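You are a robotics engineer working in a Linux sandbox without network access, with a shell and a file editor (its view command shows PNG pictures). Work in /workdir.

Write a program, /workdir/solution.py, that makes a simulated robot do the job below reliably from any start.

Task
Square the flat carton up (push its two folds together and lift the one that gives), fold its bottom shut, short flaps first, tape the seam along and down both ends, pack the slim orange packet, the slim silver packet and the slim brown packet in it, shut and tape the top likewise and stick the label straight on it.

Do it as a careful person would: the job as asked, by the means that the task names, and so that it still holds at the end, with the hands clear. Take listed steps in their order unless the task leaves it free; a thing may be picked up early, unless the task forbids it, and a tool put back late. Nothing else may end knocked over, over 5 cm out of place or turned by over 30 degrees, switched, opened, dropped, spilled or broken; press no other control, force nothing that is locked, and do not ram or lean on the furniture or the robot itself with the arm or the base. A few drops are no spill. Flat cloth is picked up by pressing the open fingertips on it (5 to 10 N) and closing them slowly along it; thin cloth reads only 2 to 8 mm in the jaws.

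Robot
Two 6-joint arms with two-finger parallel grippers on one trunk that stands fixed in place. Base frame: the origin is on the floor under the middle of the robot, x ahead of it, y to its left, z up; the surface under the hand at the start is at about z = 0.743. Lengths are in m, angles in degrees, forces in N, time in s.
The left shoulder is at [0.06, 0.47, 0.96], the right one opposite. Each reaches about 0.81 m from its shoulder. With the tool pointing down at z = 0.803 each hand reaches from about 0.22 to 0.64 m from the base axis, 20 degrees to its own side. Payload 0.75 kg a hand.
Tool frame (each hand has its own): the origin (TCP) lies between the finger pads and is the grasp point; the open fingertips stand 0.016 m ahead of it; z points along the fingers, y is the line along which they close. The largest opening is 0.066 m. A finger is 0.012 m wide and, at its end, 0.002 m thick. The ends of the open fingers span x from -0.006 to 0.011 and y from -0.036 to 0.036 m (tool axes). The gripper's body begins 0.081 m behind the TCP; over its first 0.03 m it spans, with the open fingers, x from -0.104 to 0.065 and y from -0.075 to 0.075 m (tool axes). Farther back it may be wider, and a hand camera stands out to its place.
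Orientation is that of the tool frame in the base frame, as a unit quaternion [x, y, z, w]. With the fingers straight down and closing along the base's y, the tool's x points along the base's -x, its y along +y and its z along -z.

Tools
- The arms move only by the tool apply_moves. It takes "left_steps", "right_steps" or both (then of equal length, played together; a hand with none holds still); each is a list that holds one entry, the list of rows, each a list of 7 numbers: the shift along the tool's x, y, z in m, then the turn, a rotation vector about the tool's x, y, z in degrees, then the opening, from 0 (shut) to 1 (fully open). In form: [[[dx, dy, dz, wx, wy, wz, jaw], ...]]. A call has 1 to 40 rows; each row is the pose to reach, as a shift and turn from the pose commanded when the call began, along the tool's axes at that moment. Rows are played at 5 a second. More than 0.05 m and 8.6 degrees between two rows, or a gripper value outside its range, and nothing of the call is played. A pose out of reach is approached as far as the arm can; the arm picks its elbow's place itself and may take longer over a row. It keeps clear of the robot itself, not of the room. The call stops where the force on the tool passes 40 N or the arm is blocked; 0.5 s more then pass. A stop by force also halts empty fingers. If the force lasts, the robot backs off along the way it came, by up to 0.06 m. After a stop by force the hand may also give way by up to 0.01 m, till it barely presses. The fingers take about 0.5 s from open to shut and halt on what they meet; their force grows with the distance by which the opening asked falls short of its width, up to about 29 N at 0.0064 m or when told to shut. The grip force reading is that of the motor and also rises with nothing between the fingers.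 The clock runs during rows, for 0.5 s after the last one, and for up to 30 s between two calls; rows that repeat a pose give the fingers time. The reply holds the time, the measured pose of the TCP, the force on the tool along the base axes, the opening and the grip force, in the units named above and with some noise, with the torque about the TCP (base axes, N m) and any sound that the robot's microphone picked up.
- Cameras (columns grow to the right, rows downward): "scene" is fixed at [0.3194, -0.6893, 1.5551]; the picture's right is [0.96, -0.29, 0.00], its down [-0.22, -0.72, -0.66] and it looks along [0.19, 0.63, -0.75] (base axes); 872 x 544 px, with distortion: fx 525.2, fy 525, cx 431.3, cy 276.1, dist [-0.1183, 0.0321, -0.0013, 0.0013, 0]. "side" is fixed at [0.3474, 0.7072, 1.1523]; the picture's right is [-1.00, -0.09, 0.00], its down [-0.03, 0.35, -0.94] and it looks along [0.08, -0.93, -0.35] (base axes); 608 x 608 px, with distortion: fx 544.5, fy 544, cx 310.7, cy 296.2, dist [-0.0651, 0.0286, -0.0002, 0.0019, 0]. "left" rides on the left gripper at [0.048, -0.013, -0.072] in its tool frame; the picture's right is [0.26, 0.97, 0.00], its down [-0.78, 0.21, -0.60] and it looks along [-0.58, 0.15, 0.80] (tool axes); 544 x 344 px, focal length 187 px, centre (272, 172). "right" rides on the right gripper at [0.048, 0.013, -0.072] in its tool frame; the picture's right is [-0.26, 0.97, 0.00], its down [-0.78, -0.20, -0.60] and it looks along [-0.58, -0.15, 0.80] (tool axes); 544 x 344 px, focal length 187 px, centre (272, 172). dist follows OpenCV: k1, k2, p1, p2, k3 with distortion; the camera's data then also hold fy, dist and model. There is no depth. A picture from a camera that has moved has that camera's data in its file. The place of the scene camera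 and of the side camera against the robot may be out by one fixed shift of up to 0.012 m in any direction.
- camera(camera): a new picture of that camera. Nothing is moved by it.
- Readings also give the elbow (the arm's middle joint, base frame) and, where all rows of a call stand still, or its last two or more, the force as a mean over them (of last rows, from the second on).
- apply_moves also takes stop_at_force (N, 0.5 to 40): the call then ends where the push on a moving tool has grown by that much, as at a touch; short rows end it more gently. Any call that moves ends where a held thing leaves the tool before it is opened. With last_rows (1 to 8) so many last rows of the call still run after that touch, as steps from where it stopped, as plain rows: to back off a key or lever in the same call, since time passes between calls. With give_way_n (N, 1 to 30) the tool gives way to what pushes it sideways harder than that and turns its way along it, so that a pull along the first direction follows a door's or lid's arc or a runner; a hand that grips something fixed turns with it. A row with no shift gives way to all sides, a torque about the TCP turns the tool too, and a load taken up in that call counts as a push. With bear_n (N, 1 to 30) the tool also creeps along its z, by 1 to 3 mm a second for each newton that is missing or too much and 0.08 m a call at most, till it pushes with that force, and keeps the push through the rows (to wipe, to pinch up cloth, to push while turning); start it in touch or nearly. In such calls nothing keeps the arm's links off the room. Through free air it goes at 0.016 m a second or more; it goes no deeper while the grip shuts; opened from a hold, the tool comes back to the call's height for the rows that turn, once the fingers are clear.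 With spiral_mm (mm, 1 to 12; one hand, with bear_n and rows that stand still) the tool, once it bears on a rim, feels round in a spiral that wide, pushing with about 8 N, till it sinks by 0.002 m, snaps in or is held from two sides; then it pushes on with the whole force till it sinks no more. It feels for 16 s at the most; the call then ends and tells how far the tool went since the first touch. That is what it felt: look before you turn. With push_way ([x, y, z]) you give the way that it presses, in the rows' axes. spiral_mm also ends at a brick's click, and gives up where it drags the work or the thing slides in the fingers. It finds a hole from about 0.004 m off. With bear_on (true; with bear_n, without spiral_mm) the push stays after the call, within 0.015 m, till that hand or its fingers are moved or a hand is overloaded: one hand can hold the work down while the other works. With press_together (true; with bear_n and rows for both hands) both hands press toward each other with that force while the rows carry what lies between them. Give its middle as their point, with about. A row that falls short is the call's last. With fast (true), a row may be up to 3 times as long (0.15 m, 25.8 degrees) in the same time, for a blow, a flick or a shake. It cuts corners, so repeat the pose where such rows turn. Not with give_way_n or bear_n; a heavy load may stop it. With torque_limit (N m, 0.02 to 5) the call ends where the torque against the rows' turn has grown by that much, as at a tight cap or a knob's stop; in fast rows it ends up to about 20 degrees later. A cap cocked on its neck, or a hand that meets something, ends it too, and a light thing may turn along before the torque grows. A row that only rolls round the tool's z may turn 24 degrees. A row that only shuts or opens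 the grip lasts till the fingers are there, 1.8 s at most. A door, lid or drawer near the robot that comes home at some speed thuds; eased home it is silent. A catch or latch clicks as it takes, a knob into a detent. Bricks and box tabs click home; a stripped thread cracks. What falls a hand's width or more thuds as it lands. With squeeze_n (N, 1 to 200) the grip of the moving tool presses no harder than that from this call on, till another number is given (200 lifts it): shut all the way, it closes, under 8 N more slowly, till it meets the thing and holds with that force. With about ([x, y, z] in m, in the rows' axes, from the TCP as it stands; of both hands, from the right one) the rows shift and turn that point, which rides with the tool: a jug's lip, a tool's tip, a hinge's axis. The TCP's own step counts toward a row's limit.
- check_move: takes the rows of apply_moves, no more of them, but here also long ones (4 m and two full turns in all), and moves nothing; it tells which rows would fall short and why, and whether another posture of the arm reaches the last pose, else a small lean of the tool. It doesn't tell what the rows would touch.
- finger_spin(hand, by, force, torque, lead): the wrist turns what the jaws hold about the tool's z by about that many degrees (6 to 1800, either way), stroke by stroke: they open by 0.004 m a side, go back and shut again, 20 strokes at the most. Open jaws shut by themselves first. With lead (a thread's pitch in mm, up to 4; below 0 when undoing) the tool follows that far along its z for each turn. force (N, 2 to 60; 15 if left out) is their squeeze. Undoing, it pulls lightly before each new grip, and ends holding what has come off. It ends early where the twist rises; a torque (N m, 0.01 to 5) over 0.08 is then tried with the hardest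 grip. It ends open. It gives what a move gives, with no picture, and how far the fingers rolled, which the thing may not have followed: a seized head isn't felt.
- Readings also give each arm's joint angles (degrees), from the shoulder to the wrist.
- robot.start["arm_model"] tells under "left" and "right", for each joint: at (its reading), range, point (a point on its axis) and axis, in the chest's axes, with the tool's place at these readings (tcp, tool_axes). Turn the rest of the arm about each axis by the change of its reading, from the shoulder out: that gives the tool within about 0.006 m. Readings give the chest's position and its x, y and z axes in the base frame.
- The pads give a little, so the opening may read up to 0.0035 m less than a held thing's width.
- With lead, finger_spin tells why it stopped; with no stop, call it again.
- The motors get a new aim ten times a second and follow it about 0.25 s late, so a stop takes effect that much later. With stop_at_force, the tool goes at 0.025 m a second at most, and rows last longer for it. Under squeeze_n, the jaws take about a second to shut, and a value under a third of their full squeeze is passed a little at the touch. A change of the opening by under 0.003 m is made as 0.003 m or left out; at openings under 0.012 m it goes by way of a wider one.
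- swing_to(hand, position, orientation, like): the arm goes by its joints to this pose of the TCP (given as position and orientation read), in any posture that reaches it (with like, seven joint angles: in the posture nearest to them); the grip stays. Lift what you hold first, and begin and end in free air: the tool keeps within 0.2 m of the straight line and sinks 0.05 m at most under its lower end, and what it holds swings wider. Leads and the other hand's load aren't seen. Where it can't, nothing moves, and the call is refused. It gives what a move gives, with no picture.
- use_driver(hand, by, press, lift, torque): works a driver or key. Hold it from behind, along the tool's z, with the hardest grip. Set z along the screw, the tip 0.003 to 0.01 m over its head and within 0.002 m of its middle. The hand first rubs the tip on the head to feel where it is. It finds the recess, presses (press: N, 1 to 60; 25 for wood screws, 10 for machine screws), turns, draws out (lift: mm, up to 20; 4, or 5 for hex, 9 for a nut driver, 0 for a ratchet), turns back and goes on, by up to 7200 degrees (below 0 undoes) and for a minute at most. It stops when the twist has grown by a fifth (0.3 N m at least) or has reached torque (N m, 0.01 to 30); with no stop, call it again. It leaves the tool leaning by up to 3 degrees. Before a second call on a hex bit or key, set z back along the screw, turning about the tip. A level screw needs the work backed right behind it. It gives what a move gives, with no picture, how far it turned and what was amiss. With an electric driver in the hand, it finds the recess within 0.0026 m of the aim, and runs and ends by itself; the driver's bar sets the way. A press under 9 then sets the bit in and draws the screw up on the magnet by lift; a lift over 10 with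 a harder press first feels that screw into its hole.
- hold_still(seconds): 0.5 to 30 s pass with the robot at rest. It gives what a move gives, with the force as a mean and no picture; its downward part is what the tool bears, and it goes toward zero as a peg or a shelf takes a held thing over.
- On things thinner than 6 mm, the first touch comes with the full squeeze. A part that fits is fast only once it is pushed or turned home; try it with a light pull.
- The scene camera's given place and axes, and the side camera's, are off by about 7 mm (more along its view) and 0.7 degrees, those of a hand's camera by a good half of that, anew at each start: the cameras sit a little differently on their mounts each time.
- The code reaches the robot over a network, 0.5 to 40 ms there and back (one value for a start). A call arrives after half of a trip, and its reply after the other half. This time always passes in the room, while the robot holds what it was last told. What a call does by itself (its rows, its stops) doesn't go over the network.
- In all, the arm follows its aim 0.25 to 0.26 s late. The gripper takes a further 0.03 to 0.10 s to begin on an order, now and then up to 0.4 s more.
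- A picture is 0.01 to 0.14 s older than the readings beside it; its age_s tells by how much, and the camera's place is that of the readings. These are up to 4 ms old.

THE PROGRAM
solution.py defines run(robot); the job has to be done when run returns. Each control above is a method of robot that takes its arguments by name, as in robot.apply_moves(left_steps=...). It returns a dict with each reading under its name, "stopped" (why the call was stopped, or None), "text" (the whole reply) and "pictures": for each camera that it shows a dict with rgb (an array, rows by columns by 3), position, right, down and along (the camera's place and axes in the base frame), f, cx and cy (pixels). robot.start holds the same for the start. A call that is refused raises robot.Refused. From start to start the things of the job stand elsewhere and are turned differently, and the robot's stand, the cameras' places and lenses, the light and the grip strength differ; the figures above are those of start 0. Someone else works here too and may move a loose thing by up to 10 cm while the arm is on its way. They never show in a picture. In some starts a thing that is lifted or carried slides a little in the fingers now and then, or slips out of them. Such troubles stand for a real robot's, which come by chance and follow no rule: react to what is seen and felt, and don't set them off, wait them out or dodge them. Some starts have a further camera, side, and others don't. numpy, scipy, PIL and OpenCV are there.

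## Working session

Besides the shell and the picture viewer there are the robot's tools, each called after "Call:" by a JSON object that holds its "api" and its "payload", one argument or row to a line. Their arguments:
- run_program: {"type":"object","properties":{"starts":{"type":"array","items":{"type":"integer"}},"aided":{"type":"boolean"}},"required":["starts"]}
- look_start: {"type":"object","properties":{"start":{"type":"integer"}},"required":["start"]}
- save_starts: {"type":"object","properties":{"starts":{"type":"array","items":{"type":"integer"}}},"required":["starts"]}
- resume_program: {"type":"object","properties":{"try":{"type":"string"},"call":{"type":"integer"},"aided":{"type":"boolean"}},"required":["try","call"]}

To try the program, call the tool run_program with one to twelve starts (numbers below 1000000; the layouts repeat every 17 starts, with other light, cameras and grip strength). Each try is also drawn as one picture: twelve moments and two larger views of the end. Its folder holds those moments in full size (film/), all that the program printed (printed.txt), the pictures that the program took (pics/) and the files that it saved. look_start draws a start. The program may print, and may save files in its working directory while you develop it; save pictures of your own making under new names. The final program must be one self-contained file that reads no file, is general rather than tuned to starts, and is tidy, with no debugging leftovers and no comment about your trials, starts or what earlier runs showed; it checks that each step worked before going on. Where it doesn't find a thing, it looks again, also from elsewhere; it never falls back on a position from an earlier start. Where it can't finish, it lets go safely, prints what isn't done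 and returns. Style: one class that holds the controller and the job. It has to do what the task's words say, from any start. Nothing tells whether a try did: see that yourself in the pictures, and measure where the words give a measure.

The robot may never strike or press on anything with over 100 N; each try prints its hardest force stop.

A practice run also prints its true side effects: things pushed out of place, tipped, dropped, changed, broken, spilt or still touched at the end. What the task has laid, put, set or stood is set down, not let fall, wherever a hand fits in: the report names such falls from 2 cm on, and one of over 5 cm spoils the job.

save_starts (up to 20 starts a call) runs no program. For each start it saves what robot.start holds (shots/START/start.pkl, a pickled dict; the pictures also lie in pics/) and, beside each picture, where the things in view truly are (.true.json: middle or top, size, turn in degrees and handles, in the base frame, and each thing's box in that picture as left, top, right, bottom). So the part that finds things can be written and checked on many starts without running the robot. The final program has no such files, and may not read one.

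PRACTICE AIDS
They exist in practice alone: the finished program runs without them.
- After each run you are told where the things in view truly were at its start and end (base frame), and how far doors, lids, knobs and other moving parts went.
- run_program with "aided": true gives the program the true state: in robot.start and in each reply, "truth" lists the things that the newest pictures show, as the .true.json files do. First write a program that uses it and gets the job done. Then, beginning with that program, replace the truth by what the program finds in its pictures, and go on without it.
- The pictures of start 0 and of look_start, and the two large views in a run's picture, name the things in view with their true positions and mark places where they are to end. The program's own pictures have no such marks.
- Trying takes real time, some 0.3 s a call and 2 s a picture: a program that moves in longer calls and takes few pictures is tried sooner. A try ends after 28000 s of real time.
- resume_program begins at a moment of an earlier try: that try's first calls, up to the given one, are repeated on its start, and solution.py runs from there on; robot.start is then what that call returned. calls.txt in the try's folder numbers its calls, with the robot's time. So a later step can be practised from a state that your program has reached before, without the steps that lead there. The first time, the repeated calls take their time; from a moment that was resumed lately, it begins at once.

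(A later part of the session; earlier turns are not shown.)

```bash
cd /workdir; sed -n 760,1100p dev/sol.py
```

```text
            return 0.0
        views, known = self.look(*HANDS, "scene"), self.box
        shape = standing_box(known[2, 3] - self.table, self.flaps_up)
        frame, score = self.search(shape, known, views, NEARBY, NEARBY, range(-30, 31, 6))
        self.require(score > 0.2, "the box isn't in sight")
        self.box = self.fit(shape, frame, views, ON_THE_LEVEL)[0]
        return gap(known, self.box)[0]

    def view_box(self):
        """Step back and find the box; gives whether it stands where the hands can work on it."""
        height = self.box[2, 3] - self.table + RIM + 0.04
        self.rise(height)
        self.stand_by(self.box[:3, 3], height)
        self.find_box()
        return np.linalg.norm((self.box - self.spot)[:2, 3]) < 0.025 and gap(self.box, self.spot)[1] < 7

    def carry(self, half, grips, find, frames, tilts):
        """Press the carton between the open hands, take it through some frames and let it go.

        The walls lie half away along the frames' y. A grip is a hand's tilt and its spin on the wall.
        """
        def clamp(frame, out, tilt=None):
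            tools = {}
            for hand, (first, spin) in grips.items():
                angle = first if tilt is None else tilt
                axes = turn(Y, spin) @ aim((0, -SIDE[hand] * cos(angle), -sin(angle)), Z)
                tools[hand] = tip_at(frame, SIDE[hand] * (half + out) * Y, axes)
            return tools

        self.jaw = {hand: 1.0 for hand in HANDS}
        self.travel(**clamp(shift(z=0.07) @ frames[0], 0.05))
        self.require(find() < 0.018, "the carton was moved")
        self.move(**clamp(frames[0], 0.02))
        self.move(speed=0.05, **clamp(frames[0], 0))
        for frame, tilt in zip(frames, tilts):
            self.push = {hand: -SIDE[hand] * 6 * frame[:3, 1] for hand in HANDS}
            self.move(**{hand: [tool] * 3 for hand, tool in clamp(frame, 0, tilt).items()})
        self.press(left=0 * Z, right=0 * Z)
        self.move(**clamp(frames[-1], 0.03, tilts[-1]))

    def stand_up(self, grips):
        """Lift the lying carton by its end walls and stand it on the work spot, bottom up."""
        middle = self.flat @ pose((0.127 * cos(self.skew), 0, 0.128), turn(Z, 90))
        standing = pose((self.spot[0, 3] + 0.04, self.spot[1, 3], self.table + RIM + 0.001), turn(Y, 90))
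        frames = [middle, shift(z=0.08) @ middle, shift(z=0.055) @ standing, standing]
        self.carry(HALF_LENGTH, grips, lambda: self.find_lying([self.skew]), frames, [None, None, 20, 20])
        self.box = standing @ pose(-0.04 * Z, turn(Y, -90) @ turn(Z, -90))

    def turn_over(self, grips):
        """Lift the box by its long walls and set it down on its taped bottom."""
        upright, raised = self.spot @ shift(z=TAPED), shift(z=0.06) @ self.box
        over = self.spot @ shift(z=RIM + 0.06)
        frames = [self.box, raised, over @ turn(Y, -90), over @ turn(Y, -180), upright @ turn(Y, -180)]
        self.carry(HALF_WIDTH, grips, self.find_box, frames, [None, 0, 0, 0, -32])
        self.box, self.flaps_up = upright, 4

    def place_box(self, lean):
        """Take the box by a long flap and slide it round to the work spot."""
        def pinch(frame, up):
            axes = aim((-sin(lean["right"]), 0, -cos(lean["right"])), X)
            return frame @ pose((0.03, 0.0015 - HALF_WIDTH, RIM - 0.01 + up), axes)

        self.jaw["right"] = 0.8
        self.travel(right=pinch(self.box, 0.06))
        self.require(self.find_box() < 0.015, "the box was moved")
        there = pose((*self.spot[:2, 3], self.box[2, 3]), self.spot)
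        self.move(right=pinch(self.box, 0))
        self.grip("right", 0, 12)
        self.move(right=[pinch(blend(self.box, there, share), 0.002) for share in np.linspace(0, 1, 14)])
        self.box = there
        self.grip("right", 0.05)
        self.move(right=pinch(there, 0.06))

    # ------------------------------------------------------------ the flaps

    def top(self):
        """The frame of the seam's middle."""
        return self.box @ shift(z=HINGE)

    def short_tip(self, hand, angle, extra, radius=None, off=0.003):
        """Shut fingertips on a short flap: the left hand has the near one, the right hand the far one."""
        end = -SIDE[hand]
        radius = radius or np.interp(angle, (0, 60, 120), (0.07, 0.06, 0.045))
        lean = extra + (np.interp(angle, (0, 60, 150), (30, 25, 5)) if hand == "left" else 18)
        point = (end * (0.122 - radius * sin(angle) + off * cos(angle)), end * np.interp(angle, (45, 100), (0, 0.015)),
                 radius * cos(angle) + off * sin(angle) - 0.004)
        return tip_at(self.top(), point, turn(X, 15 * end) @ aim((sin(lean), 0, -cos(lean)), -end * Y))

    def fold_short_flaps(self, extra):
        """Bend both short flaps deep into the box and hold them, so that they spring back to level."""
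        def bend(start, end, newtons):
            self.push = {hand: newtons * self.box[:3, :3] @ (SIDE[hand] * cos(end), 0, -sin(end)) for hand in HANDS}
            self.move(speed=0.08, **{hand: [self.short_tip(hand, angle, extra[hand])
                                            for angle in np.linspace(start, end, 5)] for hand in HANDS})

        self.jaw = {hand: 0.0 for hand in HANDS}
        self.travel(**{hand: self.short_tip(hand, 0, extra[hand], 0.125, 0.025) for hand in HANDS})
        self.require(self.find_box() < 0.015, "the box was moved")
        self.move(**{hand: self.short_tip(hand, 0, extra[hand], off=0.022) for hand in HANDS})
        self.flaps_up = 2
        for angle in range(0, 150, 30):
            bend(angle, angle + 30, 4)
        self.wait(10)
        bend(150, 110, 1)
        bend(110, 70, 0)
        self.move(**{hand: self.short_tip(hand, 20, extra[hand], 0.125) for hand in HANDS})

    def seam_tip(self, hand, y, z, roll, lean, finger=0):
        axes = turn(X, -SIDE[hand] * roll) @ aim((sin(lean), 0, -cos(lean)), -X)
        return tip_at(self.top(), (-0.04, SIDE[hand] * y, z), axes, finger)

    def fold_long_flaps(self, extra):
        """Fold both long flaps down; the left hand then opens over the seam and holds the two."""
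        rolls, leans = {"left": (40, 15), "right": (50, 45)}, {"left": 35, "right": extra["right"]}

        def tool(hand, angle, radius=None, off=0.003):
            radius = radius or np.interp(angle, (45, 90), (0.068, 0.055))
            return self.seam_tip(hand, 0.087 - radius * sin(angle) + off * cos(angle),
                                 radius * cos(angle) + off * sin(angle), np.interp(angle, (0, 90), rolls[hand]),
                                 leans[hand])

        self.jaw = {hand: 0.0 for hand in HANDS}
        self.travel(**{hand: tool(hand, 0, 0.12, 0.05) for hand in HANDS})
        self.require(self.find_box() < 0.025, "the box was moved")
        self.move(**{hand: tool(hand, 0, off=0.02) for hand in HANDS})
        for end in range(15, 91, 15):
            self.push = {hand: -4 * self.box[:3, :3] @ (0, SIDE[hand] * cos(end), sin(end)) for hand in HANDS}
            self.move(speed=0.08, **{hand: [tool(hand, angle) for angle in range(end - 15, end + 1, 5)]
                                     for hand in HANDS})
            lag = sum(gap(self.tool(hand), self.goal(hand))[0] for hand in HANDS)
            self.require(lag < 0.05, "the long flaps catch on the short ones")
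        self.move(speed=0.04, left=self.seam_tip("left", 0.04, 0.003, 12, 35))
        self.jaw["left"] = 1.0
        self.move(speed=0.06, left=self.seam_tip("left", 0.035, 0.003, 12, 35, 1))
        self.push["left"] = -10 * Z
        self.move(left=[self.seam_tip("left", 0.035, 0.003, roll, 35, 1) for roll in (9, 6, 3, 0, 0)])
        self.push["right"] = 0 * Z
        self.move(right=self.seam_tip("right", 0.15, 0.06, 45, leans["right"]))
        self.flaps_up = 0

    # ------------------------------------------------------------ the tape

    def find_gun(self, reach):
        """Find the tape gun on the table, within reach of where it was; gives how far it moved."""
        if self.room:
            return 0.0
        views, known, shifts = self.look("right", "scene"), self.gun, np.arange(-reach, reach, 0.008)
        frame, score = self.search(GUN, known, views, shifts, shifts, range(-48, 49, 6), 0.007)
        self.require(score > 0.25, "the tape gun isn't in sight")
        self.gun = self.fit(GUN, frame, views, ON_THE_LEVEL, (0.01, 0.005, 0.003))[0]
        return gap(known, self.gun)[0]

    def measure_hold(self):
        """See how the gun hangs in the fingers."""
        if self.room:
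            return
        self.require(self.width("right") > 0.012, "the tape gun slipped from the fingers")
        views, gun = self.look(*HANDS, "scene"), self.tool("right") @ inverse(self.hold)
        gun, support = max((self.fit(GUN, gun @ turn(Y, sag), views, (10, 1, 6, 2, 12, 3), (0.012, 0.006, 0.003))
                            for sag in (0, -8, 8, -18)), key=lambda found: found[1])
        self.require(support > 20, "the tape gun hangs amiss")
        self.hold = inverse(gun) @ self.tool("right")

    def gun_grasp(self, twist):
        return self.gun @ turn(Z, twist["right"]) @ aim((sin(10), 0, -cos(10)), X)

    def gun_aloft(self, twist):
        return pose((0.42, -0.42, self.table + 0.33), aim(-Z, self.gun_grasp(twist)[:3, 0]))

    def take_gun(self, twist):
        """Take the gun by its handle; as it is lifted it sinks nose down till its handle lies against the hand."""
        self.jaw["right"] = 0.8
        self.travel(right=shift(z=0.13) @ self.gun_grasp(twist))
        self.require(self.find_gun(0.13) < 0.015, "the tape gun was moved")
        self.move(right=self.gun_grasp(twist))
        self.settle("right")
        self.grip("right", 0)
        self.require(0.015 < self.width("right") < 0.028, "the fingers missed the gun's handle")
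        self.hold = aim((sin(GUN_SAG), 0, -cos(GUN_SAG)), X)
        self.push["right"] = 3 * Z
        self.travel(speed=0.1, right=self.gun_aloft(twist))
        self.measure_hold()

    def put_gun_back(self, twist):
        self.travel(right=shift(z=0.05) @ self.gun_aloft(twist))
        self.travel(speed=0.08, right=self.gun_grasp(twist))
        self.press(right=0 * Z)
        self.grip("right", 0.05)
        self.hold = None
        self.move(right=shift(z=0.15) @ self.gun_grasp(twist))

    def gun_at(self, x, z, pitch):
        """The tool pose that has the gun's roller at a point in the seam's plane."""
        return self.top() @ pose((x, 0, z), aim(-Y, (cos(pitch), 0, -sin(pitch)))) @ pose(-ROLLER) @ self.hold

    def roll(self, *stations):
        """Lead the roller through stations: x, z, the gun's pitch, and the push along x and z."""
        for x, z, pitch, ahead, up in stations:
            self.push["right"] = (3 + up) * Z + ahead * self.box[:3, 0]
            self.move(speed=0.08, about=at(inverse(self.hold), ROLLER), right=[self.gun_at(x, z, pitch)] * 3)

    def tape_seam(self, pitch):
        """Run one strip up the far wall, along the seam and down the near wall, and cut it."""
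        low = pitch["right"]
        self.travel(right=shift(y=-0.1) @ self.gun_at(0.17, 0, 80))
        self.roll((0.16, -0.045, 80, 0, 0))
        self.measure_hold()
        self.roll((0.135, -0.045, 80, 0, 0), (0.11, -0.045, 80, -6, 0), (0.125, -0.01, 80, -3, 1),
                  (0.13, 0.016, 80, 0, 1), (0.11, 0.016, 80, 0, 0), (0.1, 0.014, 80, 0, -4), (0.05, 0.014, 80, 0, -4))
        self.push["left"] = 0 * Z
        self.move(left=[self.seam_tip("left", 0.035, 0.02, 0, 35, 1)] * 4)
        self.jaw["left"] = 0.0
        self.move(left=self.seam_tip("left", 0.065, 0.02, 32, 22))
        self.push["left"] = -10 * Z
        self.move(left=[self.seam_tip("left", 0.065, 0.002, 32, 22)] * 4)
        self.roll((-0.1, 0.014, 50, 0, -4), (-0.125, 0.014, 45, 0, -4), (-0.13, 0.016, 30, 0, 0),
                  (-0.142, 0.01, low + 3, 0, 0), (-0.14, 0, low, 0, 0), (-0.13, 0, low, 4, 0),
                  *((-0.125, z, low, 7, 0) for z in (0, -0.01, -0.02, -0.035)))
        self.roll(*((-0.118, -0.025, tilt, 7, 0) for tilt in (32, 42, 52)), (-0.23, -0.02, 50, 0, 0))
        self.travel(right=shift(0, -0.16, 0.08) @ self.goal("right"))

    def let_go_of_seam(self):
        self.press(left=0 * Z)
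        self.move(left=shift(z=0.05) @ self.goal("left"))

    # ------------------------------------------------------------ the packets

    def pack(self, colour, option):
        """Take a packet by its sides and lay it lengthwise in the middle of the box."""
        spin, lean = option["left"]

        def grasp(frame, up):
            return tip_at(frame, (0, 0, 0.008 + up), aim((sin(lean), 0, -cos(lean)), -X))

        self.jaw["left"] = 1.0
        self.travel(left=grasp(self.packets[colour] @ turn(Z, spin), 0.2))
        self.move(left=grasp(self.packets[colour] @ turn(Z, spin), 0.09))
        self.require(self.find_packet(colour) < 0.015, f"the {colour} packet was moved")
        packet = self.packets[colour] @ turn(Z, spin)
        self.move(left=grasp(packet, 0.025))
        self.settle("left")
        self.move(speed=0.05, left=grasp(packet, 0))
        self.grip("left", 0, 9)
        self.require(0.04 < self.width("left") < 0.06, f"the fingers missed the {colour} packet")
        self.move(left=grasp(packet, 0.2))
        self.travel(left=grasp(self.floor() @ shift(-0.06), 0.2))
        self.find_box()
        self.move(left=[grasp(self.floor() @ shift(-0.03), 0.18), grasp(self.floor(), 0.09), grasp(self.floor(), 0.035)])
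        self.settle("left")
        self.move(speed=0.05, left=grasp(self.floor(), 0.01))
        self.require(self.width("left") > 0.04, f"the {colour} packet slipped from the fingers")
        self.grip("left", 0.058)
        self.move(left=[grasp(self.floor(), 0.09), grasp(self.floor() @ shift(-0.05), 0.2)])

    def rake(self, colour, lean):
        """Draw a packet toward the robot with the open fingers, clear of the label feeder."""
        packet = self.packets[colour] @ turn(Z, 90)
        packet = packet @ turn(Z, 180 * (packet[0, 0] < 0))

        def tool(x, z):
            return tip_at(packet, (x, 0, z), aim((sin(lean["left"]), 0, -cos(lean["left"])), X))

        self.jaw["left"] = 1.0
        self.travel(left=tool(-0.02, 0.13))
        self.move(speed=0.06, left=[tool(0.03, 0.04), tool(0.042, 0.025), tool(0.042, 0.006), tool(-0.035, 0.006)])
        self.move(left=[tool(-0.025, 0.03), tool(-0.04, 0.13)])
        self.packets[colour] = pose(-0.07 * packet[:3, 0]) @ self.packets[colour]

    def floor(self):
        return self.box @ shift(z=0.0075 - TAPED)

    def shove(self, side, spin):
        """Push the packet in the middle of the box against a long wall, to make room for the next."""
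        def tool(y, z):
            return tip_at(self.floor(), (0.02 * cos(spin["right"]), side * y, z),
                          turn(X, side * y * 500) @ turn(Z, spin["right"]) @ aim(-Z, X))

        self.jaw["right"] = 0.0
        self.travel(right=tool(-0.03, 0.22))
        self.move(right=tool(-0.03, 0.04))
        self.move(speed=0.05, right=[tool(-0.03, 0.012), tool(0, 0.012), tool(0.03, 0.012), tool(0.02, 0.04)])
        self.move(right=tool(0.02, 0.22))

    # ------------------------------------------------------------ the label

    def label_tip(self, frame, x, z, tilt):
        return tip_at(frame, (x, 0, z), aim((cos(tilt), 0, -sin(tilt)), -Y))

    def dab(self, frame, x, y):
        """Press the shut right fingertips on a point."""
        def tool(z):
            return tip_at(frame, (x, y, z), turn(X, 25) @ aim(-Z, -Y))

        self.push["right"] = 0 * Z
        self.move(right=[shift(z=0.02) @ self.goal("right")] * 2)
        self.travel(right=tool(0.03))
        self.move(speed=0.06, right=tool(0))
        self.press(right=-5 * Z)

    def stick_label(self, tilt):
        """Peel the label off the feeder by its free end, lay it lengthwise on a top flap and press it down."""
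        tilt, place = tilt["left"], self.box @ shift(0, -0.04, TAPED)
        self.jaw = {"left": 0.45, "right": 0.0}
        self.travel(left=self.label_tip(self.label, -0.09, 0.07, tilt + 15))
        self.require(self.find_label() < 0.015, "the label was moved")
        self.move(left=self.label_tip(self.label, -0.075, 0, tilt))
        self.move(speed=0.05, left=self.label_tip(self.label, -0.04, 0, tilt))
        self.grip("left", 0)
        self.move(speed=0.05, left=[self.label_tip(self.label, -0.04, z, tilt - 5) for z in (0.015, 0.14)])
        self.travel(left=self.label_tip(place, -0.027, 0.1, tilt - 5))
        self.move(speed=0.05, left=[self.label_tip(place, x, z, tilt + more) for x, z, more in
                                    ((-0.027, 0.048, -5), (-0.032, 0.035, -4), (-0.037, 0.02, -2), (-0.04, 0.006, 2))])
        self.dab(place, 0.03, 0)
        self.jaw["left"] = 0.2
        self.move(left=[self.label_tip(place, -0.04, 0.012, tilt + 2)] * 2)
        self.move(speed=0.05, left=self.label_tip(place, -0.09, 0.015, tilt + 2))
        self.move(left=self.label_tip(place, -0.17, 0.07, tilt + 10))
        for x, y in ((0, 0), (-0.025, 0), (-0.047, 0.024), (-0.047, -0.024), (0.047, -0.024), (0.047, 0.024)):
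            self.dab(place, x, y)
```

```bash
cd /workdir; cat dev/devrun.py; cat dev/dry.py; cat dev/off.py; cat dev/outs.sh dev/show.py dev/ed.py
```

```text
"""dev wrapper round sol.CartonPacker: logging, truth comparison, checkpoints"""
import sys,os,re,pickle,time,traceback,types; sys.path.insert(0,'/workdir/dev')
import numpy as np
src=open('/workdir/dev/sol.py').read(); sol=types.ModuleType('sol'); exec(compile(src,'/workdir/dev/sol.py','exec'),sol.__dict__); globals().update({k:v for k,v in sol.__dict__.items() if k[0]!='_' and k!='run'})
np.set_printoptions(precision=3,suppress=True,linewidth=200,legacy='1.25')
f0=lambda a,k=0:','.join('%.*f'%(k,x) for x in a)
class Dev(CartonPacker):
    def __init__(s,robot,state=None):
        CartonPacker.__init__(s,robot); s.n=0; s.T={}
        if state: s.__dict__.update(pickle.load(open('/workdir/runs/%s/state_%d.pkl'%state,'rb')))
        s.fake=robot.__class__.__name__=='Fake'; s.note(robot.start); globals()['logf']=open('log.txt','w',buffering=1); open('sol_used.py','w').write(src)
    def note(s,r):
        for t in r.get('truth') or []: s.T[t['name']]=t
    def save(s,tag=''):
        pickle.dump({k:v for k,v in s.__dict__.items() if k not in('robot','reading','logf','fake') and not callable(v)},open(f'state_{s.n}.pkl','wb')); print('CK',s.n,tag,'t',s.reading['time_s'],s.ang())
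    def ang(s):
        T=s.T
        if 'flat carton' not in T: return ''
        g=lambda n:'%.0f'%T['flat carton '+n]['now'] if 'flat carton '+n in T else '?'; t=T['flat carton']
        return f"c {f0(t['centre'],3)} y{t['yaw']:.0f} t{t['tilt']} w{g('left wall')} "+' '.join(e[0]+','.join(g(f'{n} {e} flap') for n in('left','right','front','back')) for e in('bottom','top'))
    def call(s,control,**kw):
        if s.room: return s.reading
        s.n+=1; r=CartonPacker.call(s,control,**kw); s.note(r)
        st=[f for f in traceback.extract_stack() if f.filename.endswith('sol.py') and f.name not in('play','call','<listcomp>')]
        where=' '.join(f'{f.name}:{f.lineno}' for f in st[-2:-1])+' '+(st[-1].name if st else '')
        extra=[l for l in r['text'].split('\n') if not re.match(r'(left_|right_|chest|time_s|taken|stops so far|(left|right) joints allow)',l)]
        if control=='camera':
            pickle.dump(dict(name=kw['camera'],pic=r['pictures'][kw['camera']],reading={k:v for k,v in s.reading.items() if k not in('pictures','truth')},T=dict(s.T),cal=(s.zero_error,s.mount_error,s.cast)),open(f'v{s.n:03d}.pkl','wb')) if not s.fake else 0
            print(s.n,where,kw['camera'],file=logf)
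        else:
            print(s.n,where,*[f"| {h[0]} e {f0((s.tool(h)-s.goal(h))[:3,3]*1000)} F {f0(r[h+'_wrist_force'])} w{s.width(h)*1000:.0f}" for h in HANDS if h+'_steps' in kw],'|',s.ang(),*extra,file=logf)
        for l in extra:
            if 'heard: rip' not in l: print('   >>',s.n,where,l[:200])
        return r
    def order(s,h,q):
        T=CartonPacker.order(s,h,q); return tool_pose(h,q) if s.fake else T
    def rehearse(s,step,options,*a):
        f=step.__func__; twins=[]
        def g(self,*b): self.why={}; f(self,*b); twins.append(self)
        c,r=CartonPacker.rehearse(s,types.MethodType(g,s),options,*a); T={h:twins[list(options).index(c[h])] for h in HANDS}
        print('  >',f.__name__,*a,list(c.values()),*[T[h].why[h] for h in HANDS if T[h].room[h]<.5],'room',*['%.1f'%T[h].room[h] for h in HANDS]); return c,r
    def blame(s,h,t):
        s.why[h]='%s@%s %s'%(h[0],[f.lineno for f in traceback.extract_stack() if f.filename.endswith('sol.py') and f.name not in('move','travel','solve','play','press','settle','grip')][-1],t)
    def solve(s,h,T):
        old=s.room and s.room[h]; q=CartonPacker.solve(s,h,T)
        if s.room and s.room[h]<old: s.blame(h,'far')
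        return q
    def play(s,paths,**k):
        old=s.room and dict(s.room); CartonPacker.play(s,paths,**k)
        for h in paths if s.room else []:
            if s.room[h]<min(old[h],.5):
                q=min(paths[h],key=lambda q:s.room_at(h,q)); m=np.minimum(q-s.zero_error[h]-JOINT_MIN,JOINT_MAX-q+s.zero_error[h])/JOINT_SPARE
                s.blame(h,'jump' if s.room_at(h,q)>s.room[h]+1e-6 else f'q{m.argmin()+1}' if m.min()<s.room[h]+1e-6 else 'obst')
    def true_box(s):
        t=s.T['flat carton']; F=pose([*t['centre'][:2],s.box[2,3]],turn(Z,t['yaw']))
        return min([shift(*s.offset[:2])@F@shift(0,k*.0865)@turn(Z,a) for k in(-1,1) for a in(0,180)],key=lambda B:gap(B,s.box)[0]+gap(B,s.box)[1]/1000)
    def find_box(s):
        if s.fake or s.room: return 0
        s.best=-1; d=CartonPacker.find_box(s); B=s.true_box(); print('  box',s.n,'moved %.0f'%(d*1000),'err',f0((s.box-B)[:2,3]*1000),'%.1f'%(heading(s.box)-heading(B)),'score %.2f'%s.best,'at',f0(s.box[:2,3],3),round(heading(s.box))); return d
    def adjust(s,flat,views):
        F,a=CartonPacker.adjust(s,flat,views); s.offset=F[:3,3]-s.T['flat carton']['centre']+[0,0,.0017]; print('  adjust',round(a,2),s.vs_flat(F),*[f0(s.zero_error[h],1) for h in HANDS]); return F,a
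    def vs_flat(s,F):
        t=s.T.get('flat carton')
        return t and f"err {f0((F[:3,3]-t['centre']+[0,0,.0017])*1000)} {heading(F)-t['yaw']:.1f}"
    def search(s,*a,**k):
        r=CartonPacker.search(s,*a,**k); s.best=max(getattr(s,'best',-1),r[1]); return r
    def find_lying(s,skews):
        if s.fake or s.room: return 0
        s.best=-1; d=CartonPacker.find_lying(s,skews); print('  lying',s.n,s.vs_flat(s.flat),'skew',s.skew,'score %.2f'%s.best); return d
    def true_on_table(s,name,z=0,spin=0):
        t=s.T[name]; return pose([*np.add(t['centre'],s.offset)[:2],s.table+z],turn(Z,t['yaw']+spin))
    def true_gun(s): return s.true_on_table('red tape gun',.023)@shift(-.058,-.018)
    def find_gun(s,reach):
        if s.room: return 0
        if s.fake: s.gun=s.true_gun(); return 0
        s.best=-1; d=CartonPacker.find_gun(s,reach); E=inverse(s.true_gun())@s.gun; print('  gun',s.n,'moved %.0f'%(d*1000),'err',f0(E[:2,3]*1000),'%.1f'%heading(E),'score %.2f'%s.best); return d
    def fit(s,*a,**k):
        r=CartonPacker.fit(s,*a,**k); s.support=max(r[1],getattr(s,'support',0)); return r
    def held_gun(s):
        from core2 import gun_truth
        g=shift(-.058,-.018,.023); return pose(s.offset)@gun_truth(s.T['red tape gun'],s.tool('right')@inverse(s.hold))@g
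    def measure_hold(s):
        if s.room or s.fake: return
        s.support=0; CartonPacker.measure_hold(s); G=s.held_gun(); M=s.tool('right')@inverse(s.hold)
        print('  hold',s.n,f0(s.hold[:3,3]*1000),'sag %.0f'%np.degrees(np.arctan2(s.hold[0,2],-s.hold[2,2])),'roller err',f0((at(inverse(G)@M,ROLLER)-ROLLER)*1000),'rot',f0(rotation_vector(inverse(G)@M),1),'n',s.support)
    def roll(s,*st):
        for x in st:
            CartonPacker.roll(s,x)
            if not(s.room or s.fake): print('    roller',x,f0(at(inverse(s.true_box()@shift(z=HINGE))@s.held_gun(),ROLLER)*1000),file=logf)
    def find_packet(s,c):
        if s.room: return 0
        s.look('left'); old=s.packets.get(c); s.packets[c]=P=s.true_on_table(f'slim {c} packet'); return 0 if old is None else gap(old,P)[0]
    def find_label(s):
        if s.room: return 0
        s.look('left','scene'); old=getattr(s,'label',None); s.label=s.true_on_table('label',.075,90); s.obstacles['feeder']=(s.label@shift(.015,0,-.0375),np.array([.072,.06,.04])); return 0 if old is None else gap(old,s.label)[0]
    def require(s,c,t):
        if not(s.fake and 'fingers' in t): CartonPacker.require(s,c,t)
"""kinematic dry run of dev/exp.py on layouts: dry.py [layouts]"""
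import sys,os,json,glob,re,pickle,traceback; sys.path.insert(0,'/workdir/dev')
from off import *
class Fake:
    class Refused(Exception): pass
    def __init__(s,start,state=None):
        s.layout=start%17; s.start=R(start%17).start; T=truth(start%17)
        s.q={h:np.delete(s.start[h+'_joint angles'],2) for h in HANDS}; s.cmd={h:tool_pose(h,s.q[h]) for h in HANDS}; s.jaw={h:1 for h in HANDS}; s.t=0
        for f in sorted(glob.glob('/workdir/runs/*/state_[67]?.pkl')):
            if int(f.split('start')[1].split('/')[0])%17==s.layout and int(f.split('/')[3][:3])>=37: T={**pickle.load(open(f,'rb'))['T'],**T}
        c=T['flat carton']['centre']; T.setdefault('red tape gun',dict(name='red tape gun',centre=[.52,c[1]-.43,c[2]+.027],yaw=10,size=[.307,.125,.058]))
        if state:
            d=pickle.load(open(state,'rb')); T=d['T']; s.cmd=dict(d['ordered']); s.q={h:arm_joints(h,s.cmd[h]) for h in HANDS}
        s.T=list(T.values()); s.pics=s.start['pictures']; s.start.update(s.reply()); s.start['pictures']=s.pics; s.warn=set(); s.near={}; s.trace=[]
    def reply(s):
        r=dict(stopped=None,text='time_s',time_s=round(s.t,1),truth=s.T,pictures={})
        for h in HANDS:
            r[h+'_position']=s.cmd[h][:3,3].tolist(); r[h+'_orientation']=Rotation.from_matrix(s.cmd[h][:3,:3]).as_quat().tolist(); r[h+'_joint angles']=np.insert(s.q[h],2,0).tolist()
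            r[h+'_wrist_force']=[0,0,0]; r[h+'_ft_torque']=[0,0,0]; r[h+'_gripper_width']=s.jaw[h]*0.066; r[h+'_gripper_force']=0
        return r
    def apply_moves(s,**kw):
        st=[f for f in traceback.extract_stack() if f.filename.endswith('sol.py') and f.name not in('play','call','move','travel','perform')]; where='/'.join(f'{f.name}:{f.lineno}' for f in st[-2:])
        A=dict(s.cmd); H=[h for h in HANDS if h+'_steps' in kw]; n=len(kw[H[0]+'_steps'][0]); assert n<=40
        for k in range(n):
            for h in H:
                r=kw[h+'_steps'][0][k]; T=A[h]@pose(r[:3],turn(r[3:6])); d,a=gap(s.cmd[h],T); s.cmd[h]=T
                if d>0.05 or a>8.6: raise s.Refused(f'row too long {d} {a}')
                q=arm_joints(h,T)
                if q is None: raise s.Refused('cmd out of reach')
                if np.abs(q-s.q[h]).max()>22: s.warn.add(f'{where} {h} jump')
                s.q[h]=q; s.jaw[h]=r[6]
            for h in H: s.hits(h,where)
            s.trace.append((where,dict(s.q),dict(s.jaw)))
        s.t+=0.5+0.2*n; return s.reply()
    def swing_to(s,hand,position,orientation,like=None):
        s.cmd[hand]=pose(position,Rotation.from_quat(orientation).as_matrix()); s.q[hand]=arm_joints(hand,s.cmd[hand]); return s.reply()
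    def hits(s,h,where):
        L=np.linspace; w=s.jaw[h]*.033; T=s.p.goal(h) if 0 else s.cmd[h]
        parts=dict(rail=block(L(-.03,.03,5),L(-.075,.075,9),(-.081,-.11)),dummy=block(L(-.11,-.06,4),L(-.021,.021,3),(-.095,-.13)),cam=block((.04,.066),L(-.021,.021,3),(-.075,-.105)),
            finger=np.vstack([L([0,k*(w+.006),0.004],[0,k*(w+.04),-.05],5) for k in(-1,1)]),wrist=block((-.04,0,.04),(-.04,0,.04),L(-.12,-.23,5)))
        obst={'plate':(shift(-.1,0,.415),np.array([.56,1.3,.83]))}
        for t in s.T:
            if t['name'] in('label','label feeder','red tape gun') or 'packet' in t['name']:
                if not any(k in where for k in {'label':('label',),'feeder':('label',),'gun':('gun','tape'),'packet':('rake','pack','label','shove')}[t['name'].split()[-1]]): obst[t['name'].split()[-1]]=(pose(t['centre'],turn(Z,t['yaw'])),np.maximum(t['size'],.02))
        if 'gun' in obst: G=obst['gun'][0]; obst['gun']=(G@shift(.036,.009),np.array([.1,.1,.058])); obst['handle']=(G@shift(-.087,-.018),np.array([.13,.02,.03]))
        O=s.cmd[HANDS[h=='left']]; obst.update(Orail=(O@shift(z=-.096),np.array([.06,.15,.03])),Odummy=(O@shift(-.07,0,-.112),np.array([.08,.042,.036])),Ocam=(O@shift(.045,0,-.09),np.array([.042,.042,.03])),Owrist=(O@shift(z=-.175),np.array([.08,.08,.13])),Ofinger=(O@shift(z=-.035),np.array([.025,.03+s.jaw[HANDS[h=='left']]*.066,.1])))
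        for n,P in parts.items():
            P=at(T,P)
            for o,(F,size) in obst.items():
                d=(np.abs(at(inverse(F),P))-size/2).max(1).min()
                k=f"{where.split(':')[0]} {h[0]} {n}-{o}"
                if d<(.004 if o[0]!='O' else -.006 if o=='Ofinger' else 0): s.near[k]=min(s.near.get(k,(9,'')),(round(d*1000),where.split('/')[0]))
    def hold_still(s,seconds): s.t+=seconds; return s.reply()
    def camera(s,camera): return dict(text='taken',stopped=None,pictures={camera:s.pics[camera]},truth=s.T)
if __name__=='__main__':
    src=open('/workdir/dev/exp.py').read(); m=re.search(r"state=\('(\w+)',(\d+)\)",src)
    os.system('rm -rf /tmp/dry; mkdir -p /tmp/dry'); os.chdir('/tmp/dry'); out=sys.stdout; W={}; WH={}
    for start in [int(m.group(1).split('start')[1])] if m else map(int,sys.argv[1:] or range(17)):
        sys.stdout=open('out.txt','w',buffering=1); g={}; exec(compile(src,'/workdir/dev/exp.py','exec'),g); f=Fake(start,m and f'/workdir/runs/{m.group(1)}/state_{m.group(2)}.pkl')
        try: g['run'](f); res='ok'
        except RuntimeError as e: res=str(e)+str([f'{x.name}:{x.lineno}' for x in traceback.extract_tb(e.__traceback__) if x.filename.endswith('sol.py')][:3])
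        for k,(d,w) in f.near.items(): W.setdefault(k,[]).append(f'{start}:{d}'); WH[k]=w
        L=[l.strip(' >\n') for l in open('out.txt') if l.startswith('  >') and ('room' not in l or min(map(float,l.split()[-2:]))<float(os.environ.get('ROOM',.5)))]
        print(start,res,round(f.t),*L,*sorted(f.warn),sep=' | ',file=out,end='\n' if f.warn or L else '; ')
    print(file=out)
    for k in W: print(k,WH[k].split(':')[1],'-',*W[k][:8],file=out)
"""offline helpers for sol.py on old (core2) pictures"""
import sys,glob,json,pickle,time; sys.path.insert(0,'/workdir/dev')
import tools; from fit_cam import flat_truth; from montage import montage
from sol import *
np.set_printoptions(precision=3,suppress=True,linewidth=200)
class R:
    def __init__(s,n): s.start=pickle.load(open(f'/workdir/shots/{n}/start.pkl','rb'))
def truth(n):
    T={}
    for f in glob.glob(f'/workdir/shots/{n}/pics/*.true.json'):
        for t in json.load(open(f))['things']: T[t['name']]=t
    return T
def oldview(p,f):
    c=tools.load(f); p.reading={**{h+'_joint angles':np.insert(c['q'][h],2,0) for h in HANDS},**{h+'_gripper_width':c['width'][h] for h in HANDS}}
    v=p.digest(f.split('/')[-1].split('_')[1],c); v['truth']=c['truth']; return v
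def draw(p,v,things,reach=.005,mask=True):
    im=v['rgb'][:,:,::-1].astype(np.uint8).copy(); e=p.eye(v)
    if mask: im[v['robot']]=im[v['robot']]//2+np.uint8([60,0,40])
    for shape,F in things:
        for c,_ in shape:
            for u in project(v,e,at(F,outline(c,at(inverse(F),e[:3,3]),.004)[0])):
                if abs(u).max()<1e4: cv2.circle(im,tuple(u.astype(int)),0,(255,0,0),-1)
        for u in edge_matches(v,e,shape,F,reach)[1]: cv2.circle(im,tuple(u.astype(int)),1,(0,255,0),-1)
    return im
def view(run,n,p=None):
    d=pickle.load(open(f'/workdir/runs/{run}/v{n:03d}.pkl','rb'))
    p=p or CartonPacker(R(0)); p.zero_error,p.mount_error,p.cast=d['cal']; p.reading=d['reading']; v=p.digest(d['name'],d['pic']); v['truth']=d['T']; return p,v
n=$(ls /workdir/runs | tail -1 | cut -d_ -f1); for d in /workdir/runs/${1:-$n}_*; do echo "== $(basename $d)"; cat $d/out.txt; done
"""show.py run cols scale n n n -> v/m.png"""
import sys,pickle,cv2; from montage import montage
montage([cv2.resize(pickle.load(open(f'/workdir/runs/{sys.argv[1]}/v{int(n):03d}.pkl','rb'))['pic']['rgb'][:,:,::-1],(544,344),interpolation=cv2.INTER_AREA) for n in sys.argv[4:]],'/workdir/v/m.png',int(sys.argv[2]),float(sys.argv[3]))
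"""tiny edit helper: from ed import *; rep/between; done()"""
S=[open('/workdir/dev/sol.py').read()]
def rep(a,b):
    assert a in S[0],a
    S[0]=S[0].replace(a,b)
def between(a,b,new):
    s=S[0]; i=s.index(a); j=s.index(b,i+1) if b else len(s); S[0]=s[:i]+new+s[j:]
def done(): open('/workdir/dev/sol.py','w').write(S[0])
```

Call:
{"api": "run_program", "payload": {
  "starts": [0,2,10],
  "aided": true
}}

```text
start 0: the program ran to its end; ended at 226 s after 130 calls; force stops 0; side effects: none; picture: runs/043_start0/film.png
truly, at the start (base frame, m): flat carton middle [0.492, -0.134, 0.744], turned -95.0 degrees; slim orange packet middle [0.389, 0.081, 0.754], turned -105.0 degrees; flat carton inside top [0.447, -0.13, 0.831], turned -95.0 degrees; slim silver packet middle [0.479, 0.113, 0.754], turned -95.0 degrees; slim brown packet middle [0.564, 0.106, 0.754], turned -97.0 degrees; label middle [0.655, 0.112, 0.818], turned -95.0 degrees; flat carton left bottom flap middle [0.405, -0.091, 0.751], turned to 0.0 degrees (shut 90.0, open 0.0); flat carton front bottom flap middle [0.398, -0.125, 0.744], turned to 0.0 degrees (shut 90.0, open 0.0); flat carton back bottom flap middle [0.383, -0.295, 0.754], turned to 0.0 degrees (shut 90.0, open 0.0); flat carton left wall middle [0.495, -0.099, 0.751], turned to 2.0 degrees (shut 90.0, open 0.0); flat carton right bottom flap middle [0.383, -0.33, 0.747], turned to -0.0 degrees (shut 90.0, open 0.0); flat carton back wall middle [0.476, -0.303, 0.754], turned to 178.0 degrees (shut 90.0, open 0.0); flat carton left top flap middle [0.584, -0.107, 0.751], turned to 0.0 degrees (shut 90.0, open 0.0); flat carton right wall middle [0.473, -0.338, 0.747], turned to 2.0 degrees (shut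 90.0, open 0.0); flat carton front top flap middle [0.585, -0.142, 0.744], turned to 0.0 degrees (shut 90.0, open 0.0); flat carton back top flap middle [0.57, -0.312, 0.754], turned to 0.0 degrees (shut 90.0, open 0.0)
truly, at the end (base frame, m): flat carton middle [0.354, -0.072, 0.758], turned -84.0 degrees; slim orange packet middle [0.388, 0.082, 0.754], turned -105.0 degrees; flat carton inside top [0.311, -0.087, 0.844], turned -84.0 degrees; slim silver packet middle [0.479, 0.114, 0.754], turned -95.0 degrees; slim brown packet middle [0.564, 0.106, 0.754], turned -97.0 degrees; label middle [0.655, 0.112, 0.818], turned -95.0 degrees; flat carton back wall middle [0.369, -0.201, 0.873], turned to 132.6 degrees (shut 90.0, open 0.0); flat carton back bottom flap middle [0.276, -0.211, 0.873], turned to 0.1 degrees (shut 90.0, open 0.0); flat carton back top flap middle [0.462, -0.19, 0.872], turned to 1.6 degrees (shut 90.0, open 0.0); flat carton right bottom flap middle [0.286, -0.266, 0.8], turned to -0.0 degrees (shut 90.0, open 0.0); flat carton right top flap middle [0.464, -0.246, 0.8], turned to -0.0 degrees (shut 90.0, open 0.0); flat carton left wall middle [0.348, -0.017, 0.831], turned to 47.4 degrees (shut 90.0, open 0.0); flat carton left top flap middle [0.437, -0.007, 0.831], turned to 0.1 degrees (shut 90.0, open 0.0); flat carton left bottom flap middle [0.259, -0.027, 0.831], turned to 0.0 degrees (shut 90.0, open 0.0); red tape gun middle [0.467, -0.564, 0.772], turned 5.0 degrees; flat carton front top flap middle [0.448, -0.062, 0.759], turned to 0.8 degrees (shut 90.0, open 0.0)
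truly, parts that move: flat carton left bottom flap turns from 90 (shut) to 0 (open) degrees: 0 at the start, 0 to 0 on the way, 0 at the end; flat carton front bottom flap turns from 90 (shut) to 0 (open) degrees: 0 at the start, 0 to 1.3 on the way, 1.2 at the end; flat carton back bottom flap turns from 90 (shut) to 0 (open) degrees: 0 at the start, 0 to 0.1 on the way, 0.1 at the end; flat carton left wall turns from 90 (shut) to 0 (open) degrees: 2 at the start, 2 to 135 on the way, 47.4 at the end; flat carton right bottom flap turns from 90 (shut) to 0 (open) degrees: -0 at the start, -0 to -0 on the way, -0 at the end; flat carton back wall turns from 90 (shut) to 0 (open) degrees: 178 at the start, 45 to 178 on the way, 132.6 at the end; flat carton left top flap turns from 90 (shut) to 0 (open) degrees: 0 at the start, 0 to 0.1 on the way, 0.1 at the end; flat carton right wall turns from 90 (shut) to 0 (open) degrees: 2 at the start, 2 to 135 on the way, 47.4 at the end
in require
    raise RuntimeError(trouble)
RuntimeError: the box isn't in sight

start 2: the program ran to its end; ended at 216 s after 124 calls; force stops 1, the hardest at 42 N; side effects: parcel back is still touched; picture: runs/043_start2/film.png
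truly, at the start (base frame, m): flat carton middle [0.384, -0.075, 0.736], turned -68.0 degrees; slim orange packet middle [0.34, 0.137, 0.746], turned -22.0 degrees; flat carton inside top [0.343, -0.092, 0.823], turned -68.0 degrees; slim silver packet middle [0.35, 0.3, 0.746], turned 84.0 degrees; slim brown packet middle [0.492, 0.184, 0.746], turned 74.0 degrees; label middle [0.63, 0.228, 0.809], turned -118.0 degrees; flat carton left bottom flap middle [0.288, -0.077, 0.743], turned to 0.0 degrees (shut 90.0, open 0.0); flat carton left wall middle [0.371, -0.043, 0.743], turned to 2.0 degrees (shut 90.0, open 0.0); flat carton front bottom flap middle [0.298, -0.111, 0.736], turned to 0.0 degrees (shut 90.0, open 0.0); flat carton left top flap middle [0.454, -0.009, 0.743], turned to 0.0 degrees (shut 90.0, open 0.0); flat carton front top flap middle [0.471, -0.04, 0.736], turned to 0.0 degrees (shut 90.0, open 0.0); flat carton back bottom flap middle [0.362, -0.268, 0.746], turned to 0.0 degrees (shut 90.0, open 0.0); flat carton back wall middle [0.449, -0.233, 0.746], turned to 178.0 degrees (shut 90.0, open 0.0); flat carton right bottom flap middle [0.379, -0.299, 0.739], turned to -0.0 degrees (shut 90.0, open 0.0); flat carton right wall middle [0.462, -0.265, 0.739], turned to 2.0 degrees (shut 90.0, open 0.0); flat carton back top flap middle [0.536, -0.197, 0.746], turned to 0.0 degrees (shut 90.0, open 0.0)
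truly, at the end (base frame, m): flat carton middle [0.45, -0.045, 0.736], turned -87.0 degrees; slim orange packet middle [0.34, 0.137, 0.746], turned -22.0 degrees; flat carton inside top [0.406, -0.048, 0.823], turned -87.0 degrees; slim silver packet middle [0.35, 0.3, 0.746], turned 84.0 degrees; slim brown packet middle [0.492, 0.184, 0.746], turned 74.0 degrees; label middle [0.63, 0.228, 0.809], turned -118.0 degrees; flat carton left wall middle [0.444, 0.059, 0.822], turned to 77.9 degrees (shut 90.0, open 0.0); flat carton right wall middle [0.459, -0.184, 0.821], turned to 77.9 degrees (shut 90.0, open 0.0); flat carton left top flap middle [0.534, 0.065, 0.822], turned to 0.0 degrees (shut 90.0, open 0.0); flat carton back wall middle [0.452, -0.08, 0.906], turned to 102.1 degrees (shut 90.0, open 0.0); flat carton right bottom flap middle [0.369, -0.189, 0.821], turned to 1.3 degrees (shut 90.0, open 0.0); flat carton right top flap middle [0.548, -0.179, 0.821], turned to -0.0 degrees (shut 90.0, open 0.0); flat carton left bottom flap middle [0.354, 0.054, 0.821], turned to 0.1 degrees (shut 90.0, open 0.0); flat carton back top flap middle [0.546, -0.074, 0.906], turned to 0.2 degrees (shut 90.0, open 0.0); flat carton back bottom flap middle [0.359, -0.086, 0.906], turned to 0.1 degrees (shut 90.0, open 0.0); flat carton front top flap middle [0.544, -0.039, 0.737], turned to 1.1 degrees (shut 90.0, open 0.0)
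truly, parts that move: flat carton left bottom flap turns from 90 (shut) to 0 (open) degrees: 0 at the start, 0 to 0.1 on the way, 0.1 at the end; flat carton left wall turns from 90 (shut) to 0 (open) degrees: 2 at the start, 2 to 135 on the way, 77.9 at the end; flat carton front bottom flap turns from 90 (shut) to 0 (open) degrees: 0 at the start, 0 to 1.3 on the way, 1.2 at the end; flat carton left top flap turns from 90 (shut) to 0 (open) degrees: 0 at the start, 0 to 0 on the way, 0 at the end; flat carton front top flap turns from 90 (shut) to 0 (open) degrees: 0 at the start, 0 to 1.1 on the way, 1.1 at the end; flat carton back bottom flap turns from 90 (shut) to 0 (open) degrees: 0 at the start, 0 to 0.1 on the way, 0.1 at the end; flat carton back wall turns from 90 (shut) to 0 (open) degrees: 178 at the start, 45 to 178 on the way, 102.1 at the end; flat carton right bottom flap turns from 90 (shut) to 0 (open) degrees: -0 at the start, -0.1 to 1.4 on the way, 1.3 at the end
e readings are from after the stop); the commanded pose is now the measured one

start 10: the program ran to its end; ended at 211 s after 121 calls; force stops 1, the hardest at 40 N; side effects: parcel back is still touched; parcel back bottom is still touched; parcel right bottom is still touched; picture: runs/043_start10/film.png
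truly, at the start (base frame, m): flat carton middle [0.413, 0.0, 0.746], turned -82.0 degrees; slim orange packet middle [0.299, 0.311, 0.756], turned 91.0 degrees; flat carton inside top [0.369, -0.006, 0.833], turned -82.0 degrees; slim silver packet middle [0.405, 0.243, 0.756], turned -92.0 degrees; slim brown packet middle [0.491, 0.248, 0.756], turned -85.0 degrees; label middle [0.588, 0.278, 0.82], turned -69.0 degrees; flat carton left bottom flap middle [0.319, 0.022, 0.753], turned to 0.0 degrees (shut 90.0, open 0.0); flat carton front bottom flap middle [0.32, -0.013, 0.746], turned to 0.0 degrees (shut 90.0, open 0.0); flat carton left wall middle [0.408, 0.035, 0.753], turned to 2.0 degrees (shut 90.0, open 0.0); flat carton back bottom flap middle [0.344, -0.181, 0.756], turned to 0.0 degrees (shut 90.0, open 0.0); flat carton back wall middle [0.437, -0.168, 0.756], turned to 178.0 degrees (shut 90.0, open 0.0); flat carton left top flap middle [0.497, 0.047, 0.753], turned to 0.0 degrees (shut 90.0, open 0.0); flat carton front top flap middle [0.506, 0.013, 0.746], turned to 0.0 degrees (shut 90.0, open 0.0); flat carton right bottom flap middle [0.352, -0.215, 0.749], turned to -0.0 degrees (shut 90.0, open 0.0); flat carton right wall middle [0.441, -0.203, 0.749], turned to 2.0 degrees (shut 90.0, open 0.0); flat carton back top flap middle [0.529, -0.155, 0.756], turned to 0.0 degrees (shut 90.0, open 0.0)
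truly, at the end (base frame, m): flat carton middle [0.474, -0.059, 0.746], turned -85.0 degrees; slim orange packet middle [0.299, 0.311, 0.756], turned 91.0 degrees; flat carton inside top [0.429, -0.063, 0.833], turned -85.0 degrees; slim silver packet middle [0.405, 0.243, 0.756], turned -92.0 degrees; slim brown packet middle [0.491, 0.248, 0.756], turned -85.0 degrees; label middle [0.588, 0.278, 0.82], turned -69.0 degrees; flat carton right wall middle [0.486, -0.188, 0.833], turned to 84.7 degrees (shut 90.0, open 0.0); flat carton left wall middle [0.463, 0.054, 0.833], turned to 84.7 degrees (shut 90.0, open 0.0); flat carton right bottom flap middle [0.396, -0.198, 0.832], turned to -2.2 degrees (shut 90.0, open 0.0); flat carton back wall middle [0.475, -0.075, 0.919], turned to 95.3 degrees (shut 90.0, open 0.0); flat carton left bottom flap middle [0.374, 0.045, 0.833], turned to 1.4 degrees (shut 90.0, open 0.0); flat carton back bottom flap middle [0.382, -0.083, 0.919], turned to 0.5 degrees (shut 90.0, open 0.0); flat carton left top flap middle [0.553, 0.063, 0.833], turned to -0.0 degrees (shut 90.0, open 0.0); flat carton right top flap middle [0.575, -0.18, 0.833], turned to 0.0 degrees (shut 90.0, open 0.0); flat carton back top flap middle [0.569, -0.066, 0.919], turned to 0.2 degrees (shut 90.0, open 0.0); flat carton front bottom flap middle [0.38, -0.068, 0.747], turned to 0.9 degrees (shut 90.0, open 0.0)
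truly, parts that move: flat carton left bottom flap turns from 90 (shut) to 0 (open) degrees: 0 at the start, 0 to 1.4 on the way, 1.4 at the end; flat carton front bottom flap turns from 90 (shut) to 0 (open) degrees: 0 at the start, 0 to 1.3 on the way, 0.9 at the end; flat carton left wall turns from 90 (shut) to 0 (open) degrees: 2 at the start, 2 to 135 on the way, 84.7 at the end; flat carton back bottom flap turns from 90 (shut) to 0 (open) degrees: 0 at the start, 0 to 0.5 on the way, 0.5 at the end; flat carton back wall turns from 90 (shut) to 0 (open) degrees: 178 at the start, 45 to 178 on the way, 95.3 at the end; flat carton left top flap turns from 90 (shut) to 0 (open) degrees: 0 at the start, 0 to 0 on the way, -0 at the end; flat carton front top flap turns from 90 (shut) to 0 (open) degrees: 0 at the start, 0 to 0.2 on the way, 0.2 at the end; flat carton right bottom flap turns from 90 (shut) to 0 (open) degrees: -0 at the start, -2.2 to 1.5 on the way, -2.2 at the end
e readings are from after the stop); the commanded pose is now the measured one
```

```bash
cd /workdir/dev; sh outs.sh
```

```text
== 043_start0
  adjust 0.94 err 8,2,-0 0.0 -1.7,-0.3,0.3,3.8,-1.5,1.9 -1.3,0.3,-0.6,3.9,-1.7,-0.9
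CK 72  t 120.0 c 0.492,-0.134,0.744 y-95 t0 w2 b0,-0,0,0 t0,-0,0,0
  > open_up [10, 10] room 1.0 1.0
  lying 76 err 8,2,-0 0.2 skew 2 score 0.55
  lying 94 err 9,7,-0 0.6 skew 26 score 0.55
CK 94  t 153.1 c 0.492,-0.137,0.744 y-95 t0 w26 b0,-0,0,0 t0,-0,0,0
  > square_up [10, 10] room 1.0 1.0
  lying 98 err 8,7,-0 0.8 skew 26 score 0.52
  lying 113 err 9,4,-0 0.6 skew 86 score 0.67
CK 113  t 198.2 c 0.489,-0.182,0.744 y-94 t0 w88 b0,-0,1,0 t0,-0,0,0
  > stand_up [(12, 270), (0, 270)] room 1.0 1.0
  lying 117 err 9,4,-0 0.6 skew 86 score 0.60
Traceback (most recent call last):
  File "/workdir/dev/devrun.py", line 97, in require
    if not(s.fake and 'fingers' in t): CartonPacker.require(s,c,t)
                                       ~~~~~~~~~~~~~~~~~~~~^^^^^^^
  File "/workdir/dev/sol.py", line 376, in require
    raise RuntimeError(trouble)
RuntimeError: the box isn't in sight

== 043_start10
  adjust 0.94 err 4,4,1 0.8 -1.5,-0.1,0.1,1.9,1.4,-2.1 2.5,0.1,-0.3,-4.7,-2.7,-2.6
CK 72  t 116.4 c 0.413,0.000,0.746 y-82 t0 w2 b0,-0,0,0 t0,-0,0,0
  > open_up [5, 10] room 1.0 1.0
  lying 76 err 4,4,1 0.7 skew 2 score 0.56
  lying 92 err 6,8,1 1.2 skew 26 score 0.60
CK 92  t 148.3 c 0.413,-0.002,0.746 y-83 t0 w26 b0,-0,0,0 t0,-0,0,0
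  > square_up [5, 10] room 1.0 1.0
  lying 96 err 6,8,1 1.4 skew 26 score 0.53
  lying 111 err 8,0,1 0.8 skew 92 score 0.67
CK 111  t 193.2 c 0.421,-0.045,0.746 y-79 t0 w89 b0,-0,1,0 t0,-0,0,0
  > stand_up [(0, 270), (0, 270)] room 1.0 1.0
  lying 115 err 7,2,1 0.2 skew 92 score 0.55
   >> 121 carry:796 move stopped in row 5 (right hand): the force on the tool passed its limit at 40 N (the readings are from after the stop); the commanded pose is now the measured one
ct(s.room); CartonPacker.play(s,paths,**k)
                                 ~~~~~~~~~~~~~~~~~^^^^^^^^^^^^^
  File "/workdir/dev/sol.py", line 432, in play
    raise RuntimeError(reply["stopped"] or "a pose was out of reach")
RuntimeError: stopped in row 5 (right hand): the force on the tool passed its limit at 40 N (the readings are from after the stop); the commanded pose is now the measured one

== 043_start2
  adjust 0.93 err 5,-1,1 -0.0 0.1,-0.4,0.8,0.3,-2.9,-0.1 0.5,0.2,-0.2,-2.0,-0.7,-0.6
CK 73  t 116.3 c 0.384,-0.075,0.736 y-68 t0 w2 b0,-0,0,0 t0,-0,0,0
  > open_up [-10, 10] room 1.0 1.0
  lying 77 err 6,-2,1 -0.1 skew 2 score 0.42
  lying 95 err 3,4,1 0.4 skew 26 score 0.41
CK 95  t 151.5 c 0.387,-0.076,0.736 y-68 t0 w26 b0,-0,0,0 t0,-0,0,0
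  > square_up [-10, 10] room 1.0 1.0
  lying 99 err 6,5,1 0.1 skew 26 score 0.36
  lying 114 err 4,4,1 -0.6 skew 83 score 0.65
CK 114  t 198.8 c 0.405,-0.111,0.736 y-65 t0 w87 b0,-0,1,0 t0,0,0,0
  > stand_up [(-12, 270), (0, 270)] room 1.0 1.0
  lying 118 err 9,-4,1 -0.8 skew 86 score 0.58
   >> 124 carry:796 move stopped in row 5 (right hand): the force on the tool passed its limit at 42 N (the readings are from after the stop); the commanded pose is now the measured one
ct(s.room); CartonPacker.play(s,paths,**k)
                                 ~~~~~~~~~~~~~~~~~^^^^^^^^^^^^^
  File "/workdir/dev/sol.py", line 432, in play
    raise RuntimeError(reply["stopped"] or "a pose was out of reach")
RuntimeError: stopped in row 5 (right hand): the force on the tool passed its limit at 42 N (the readings are from after the stop); the commanded pose is now the measured one
```

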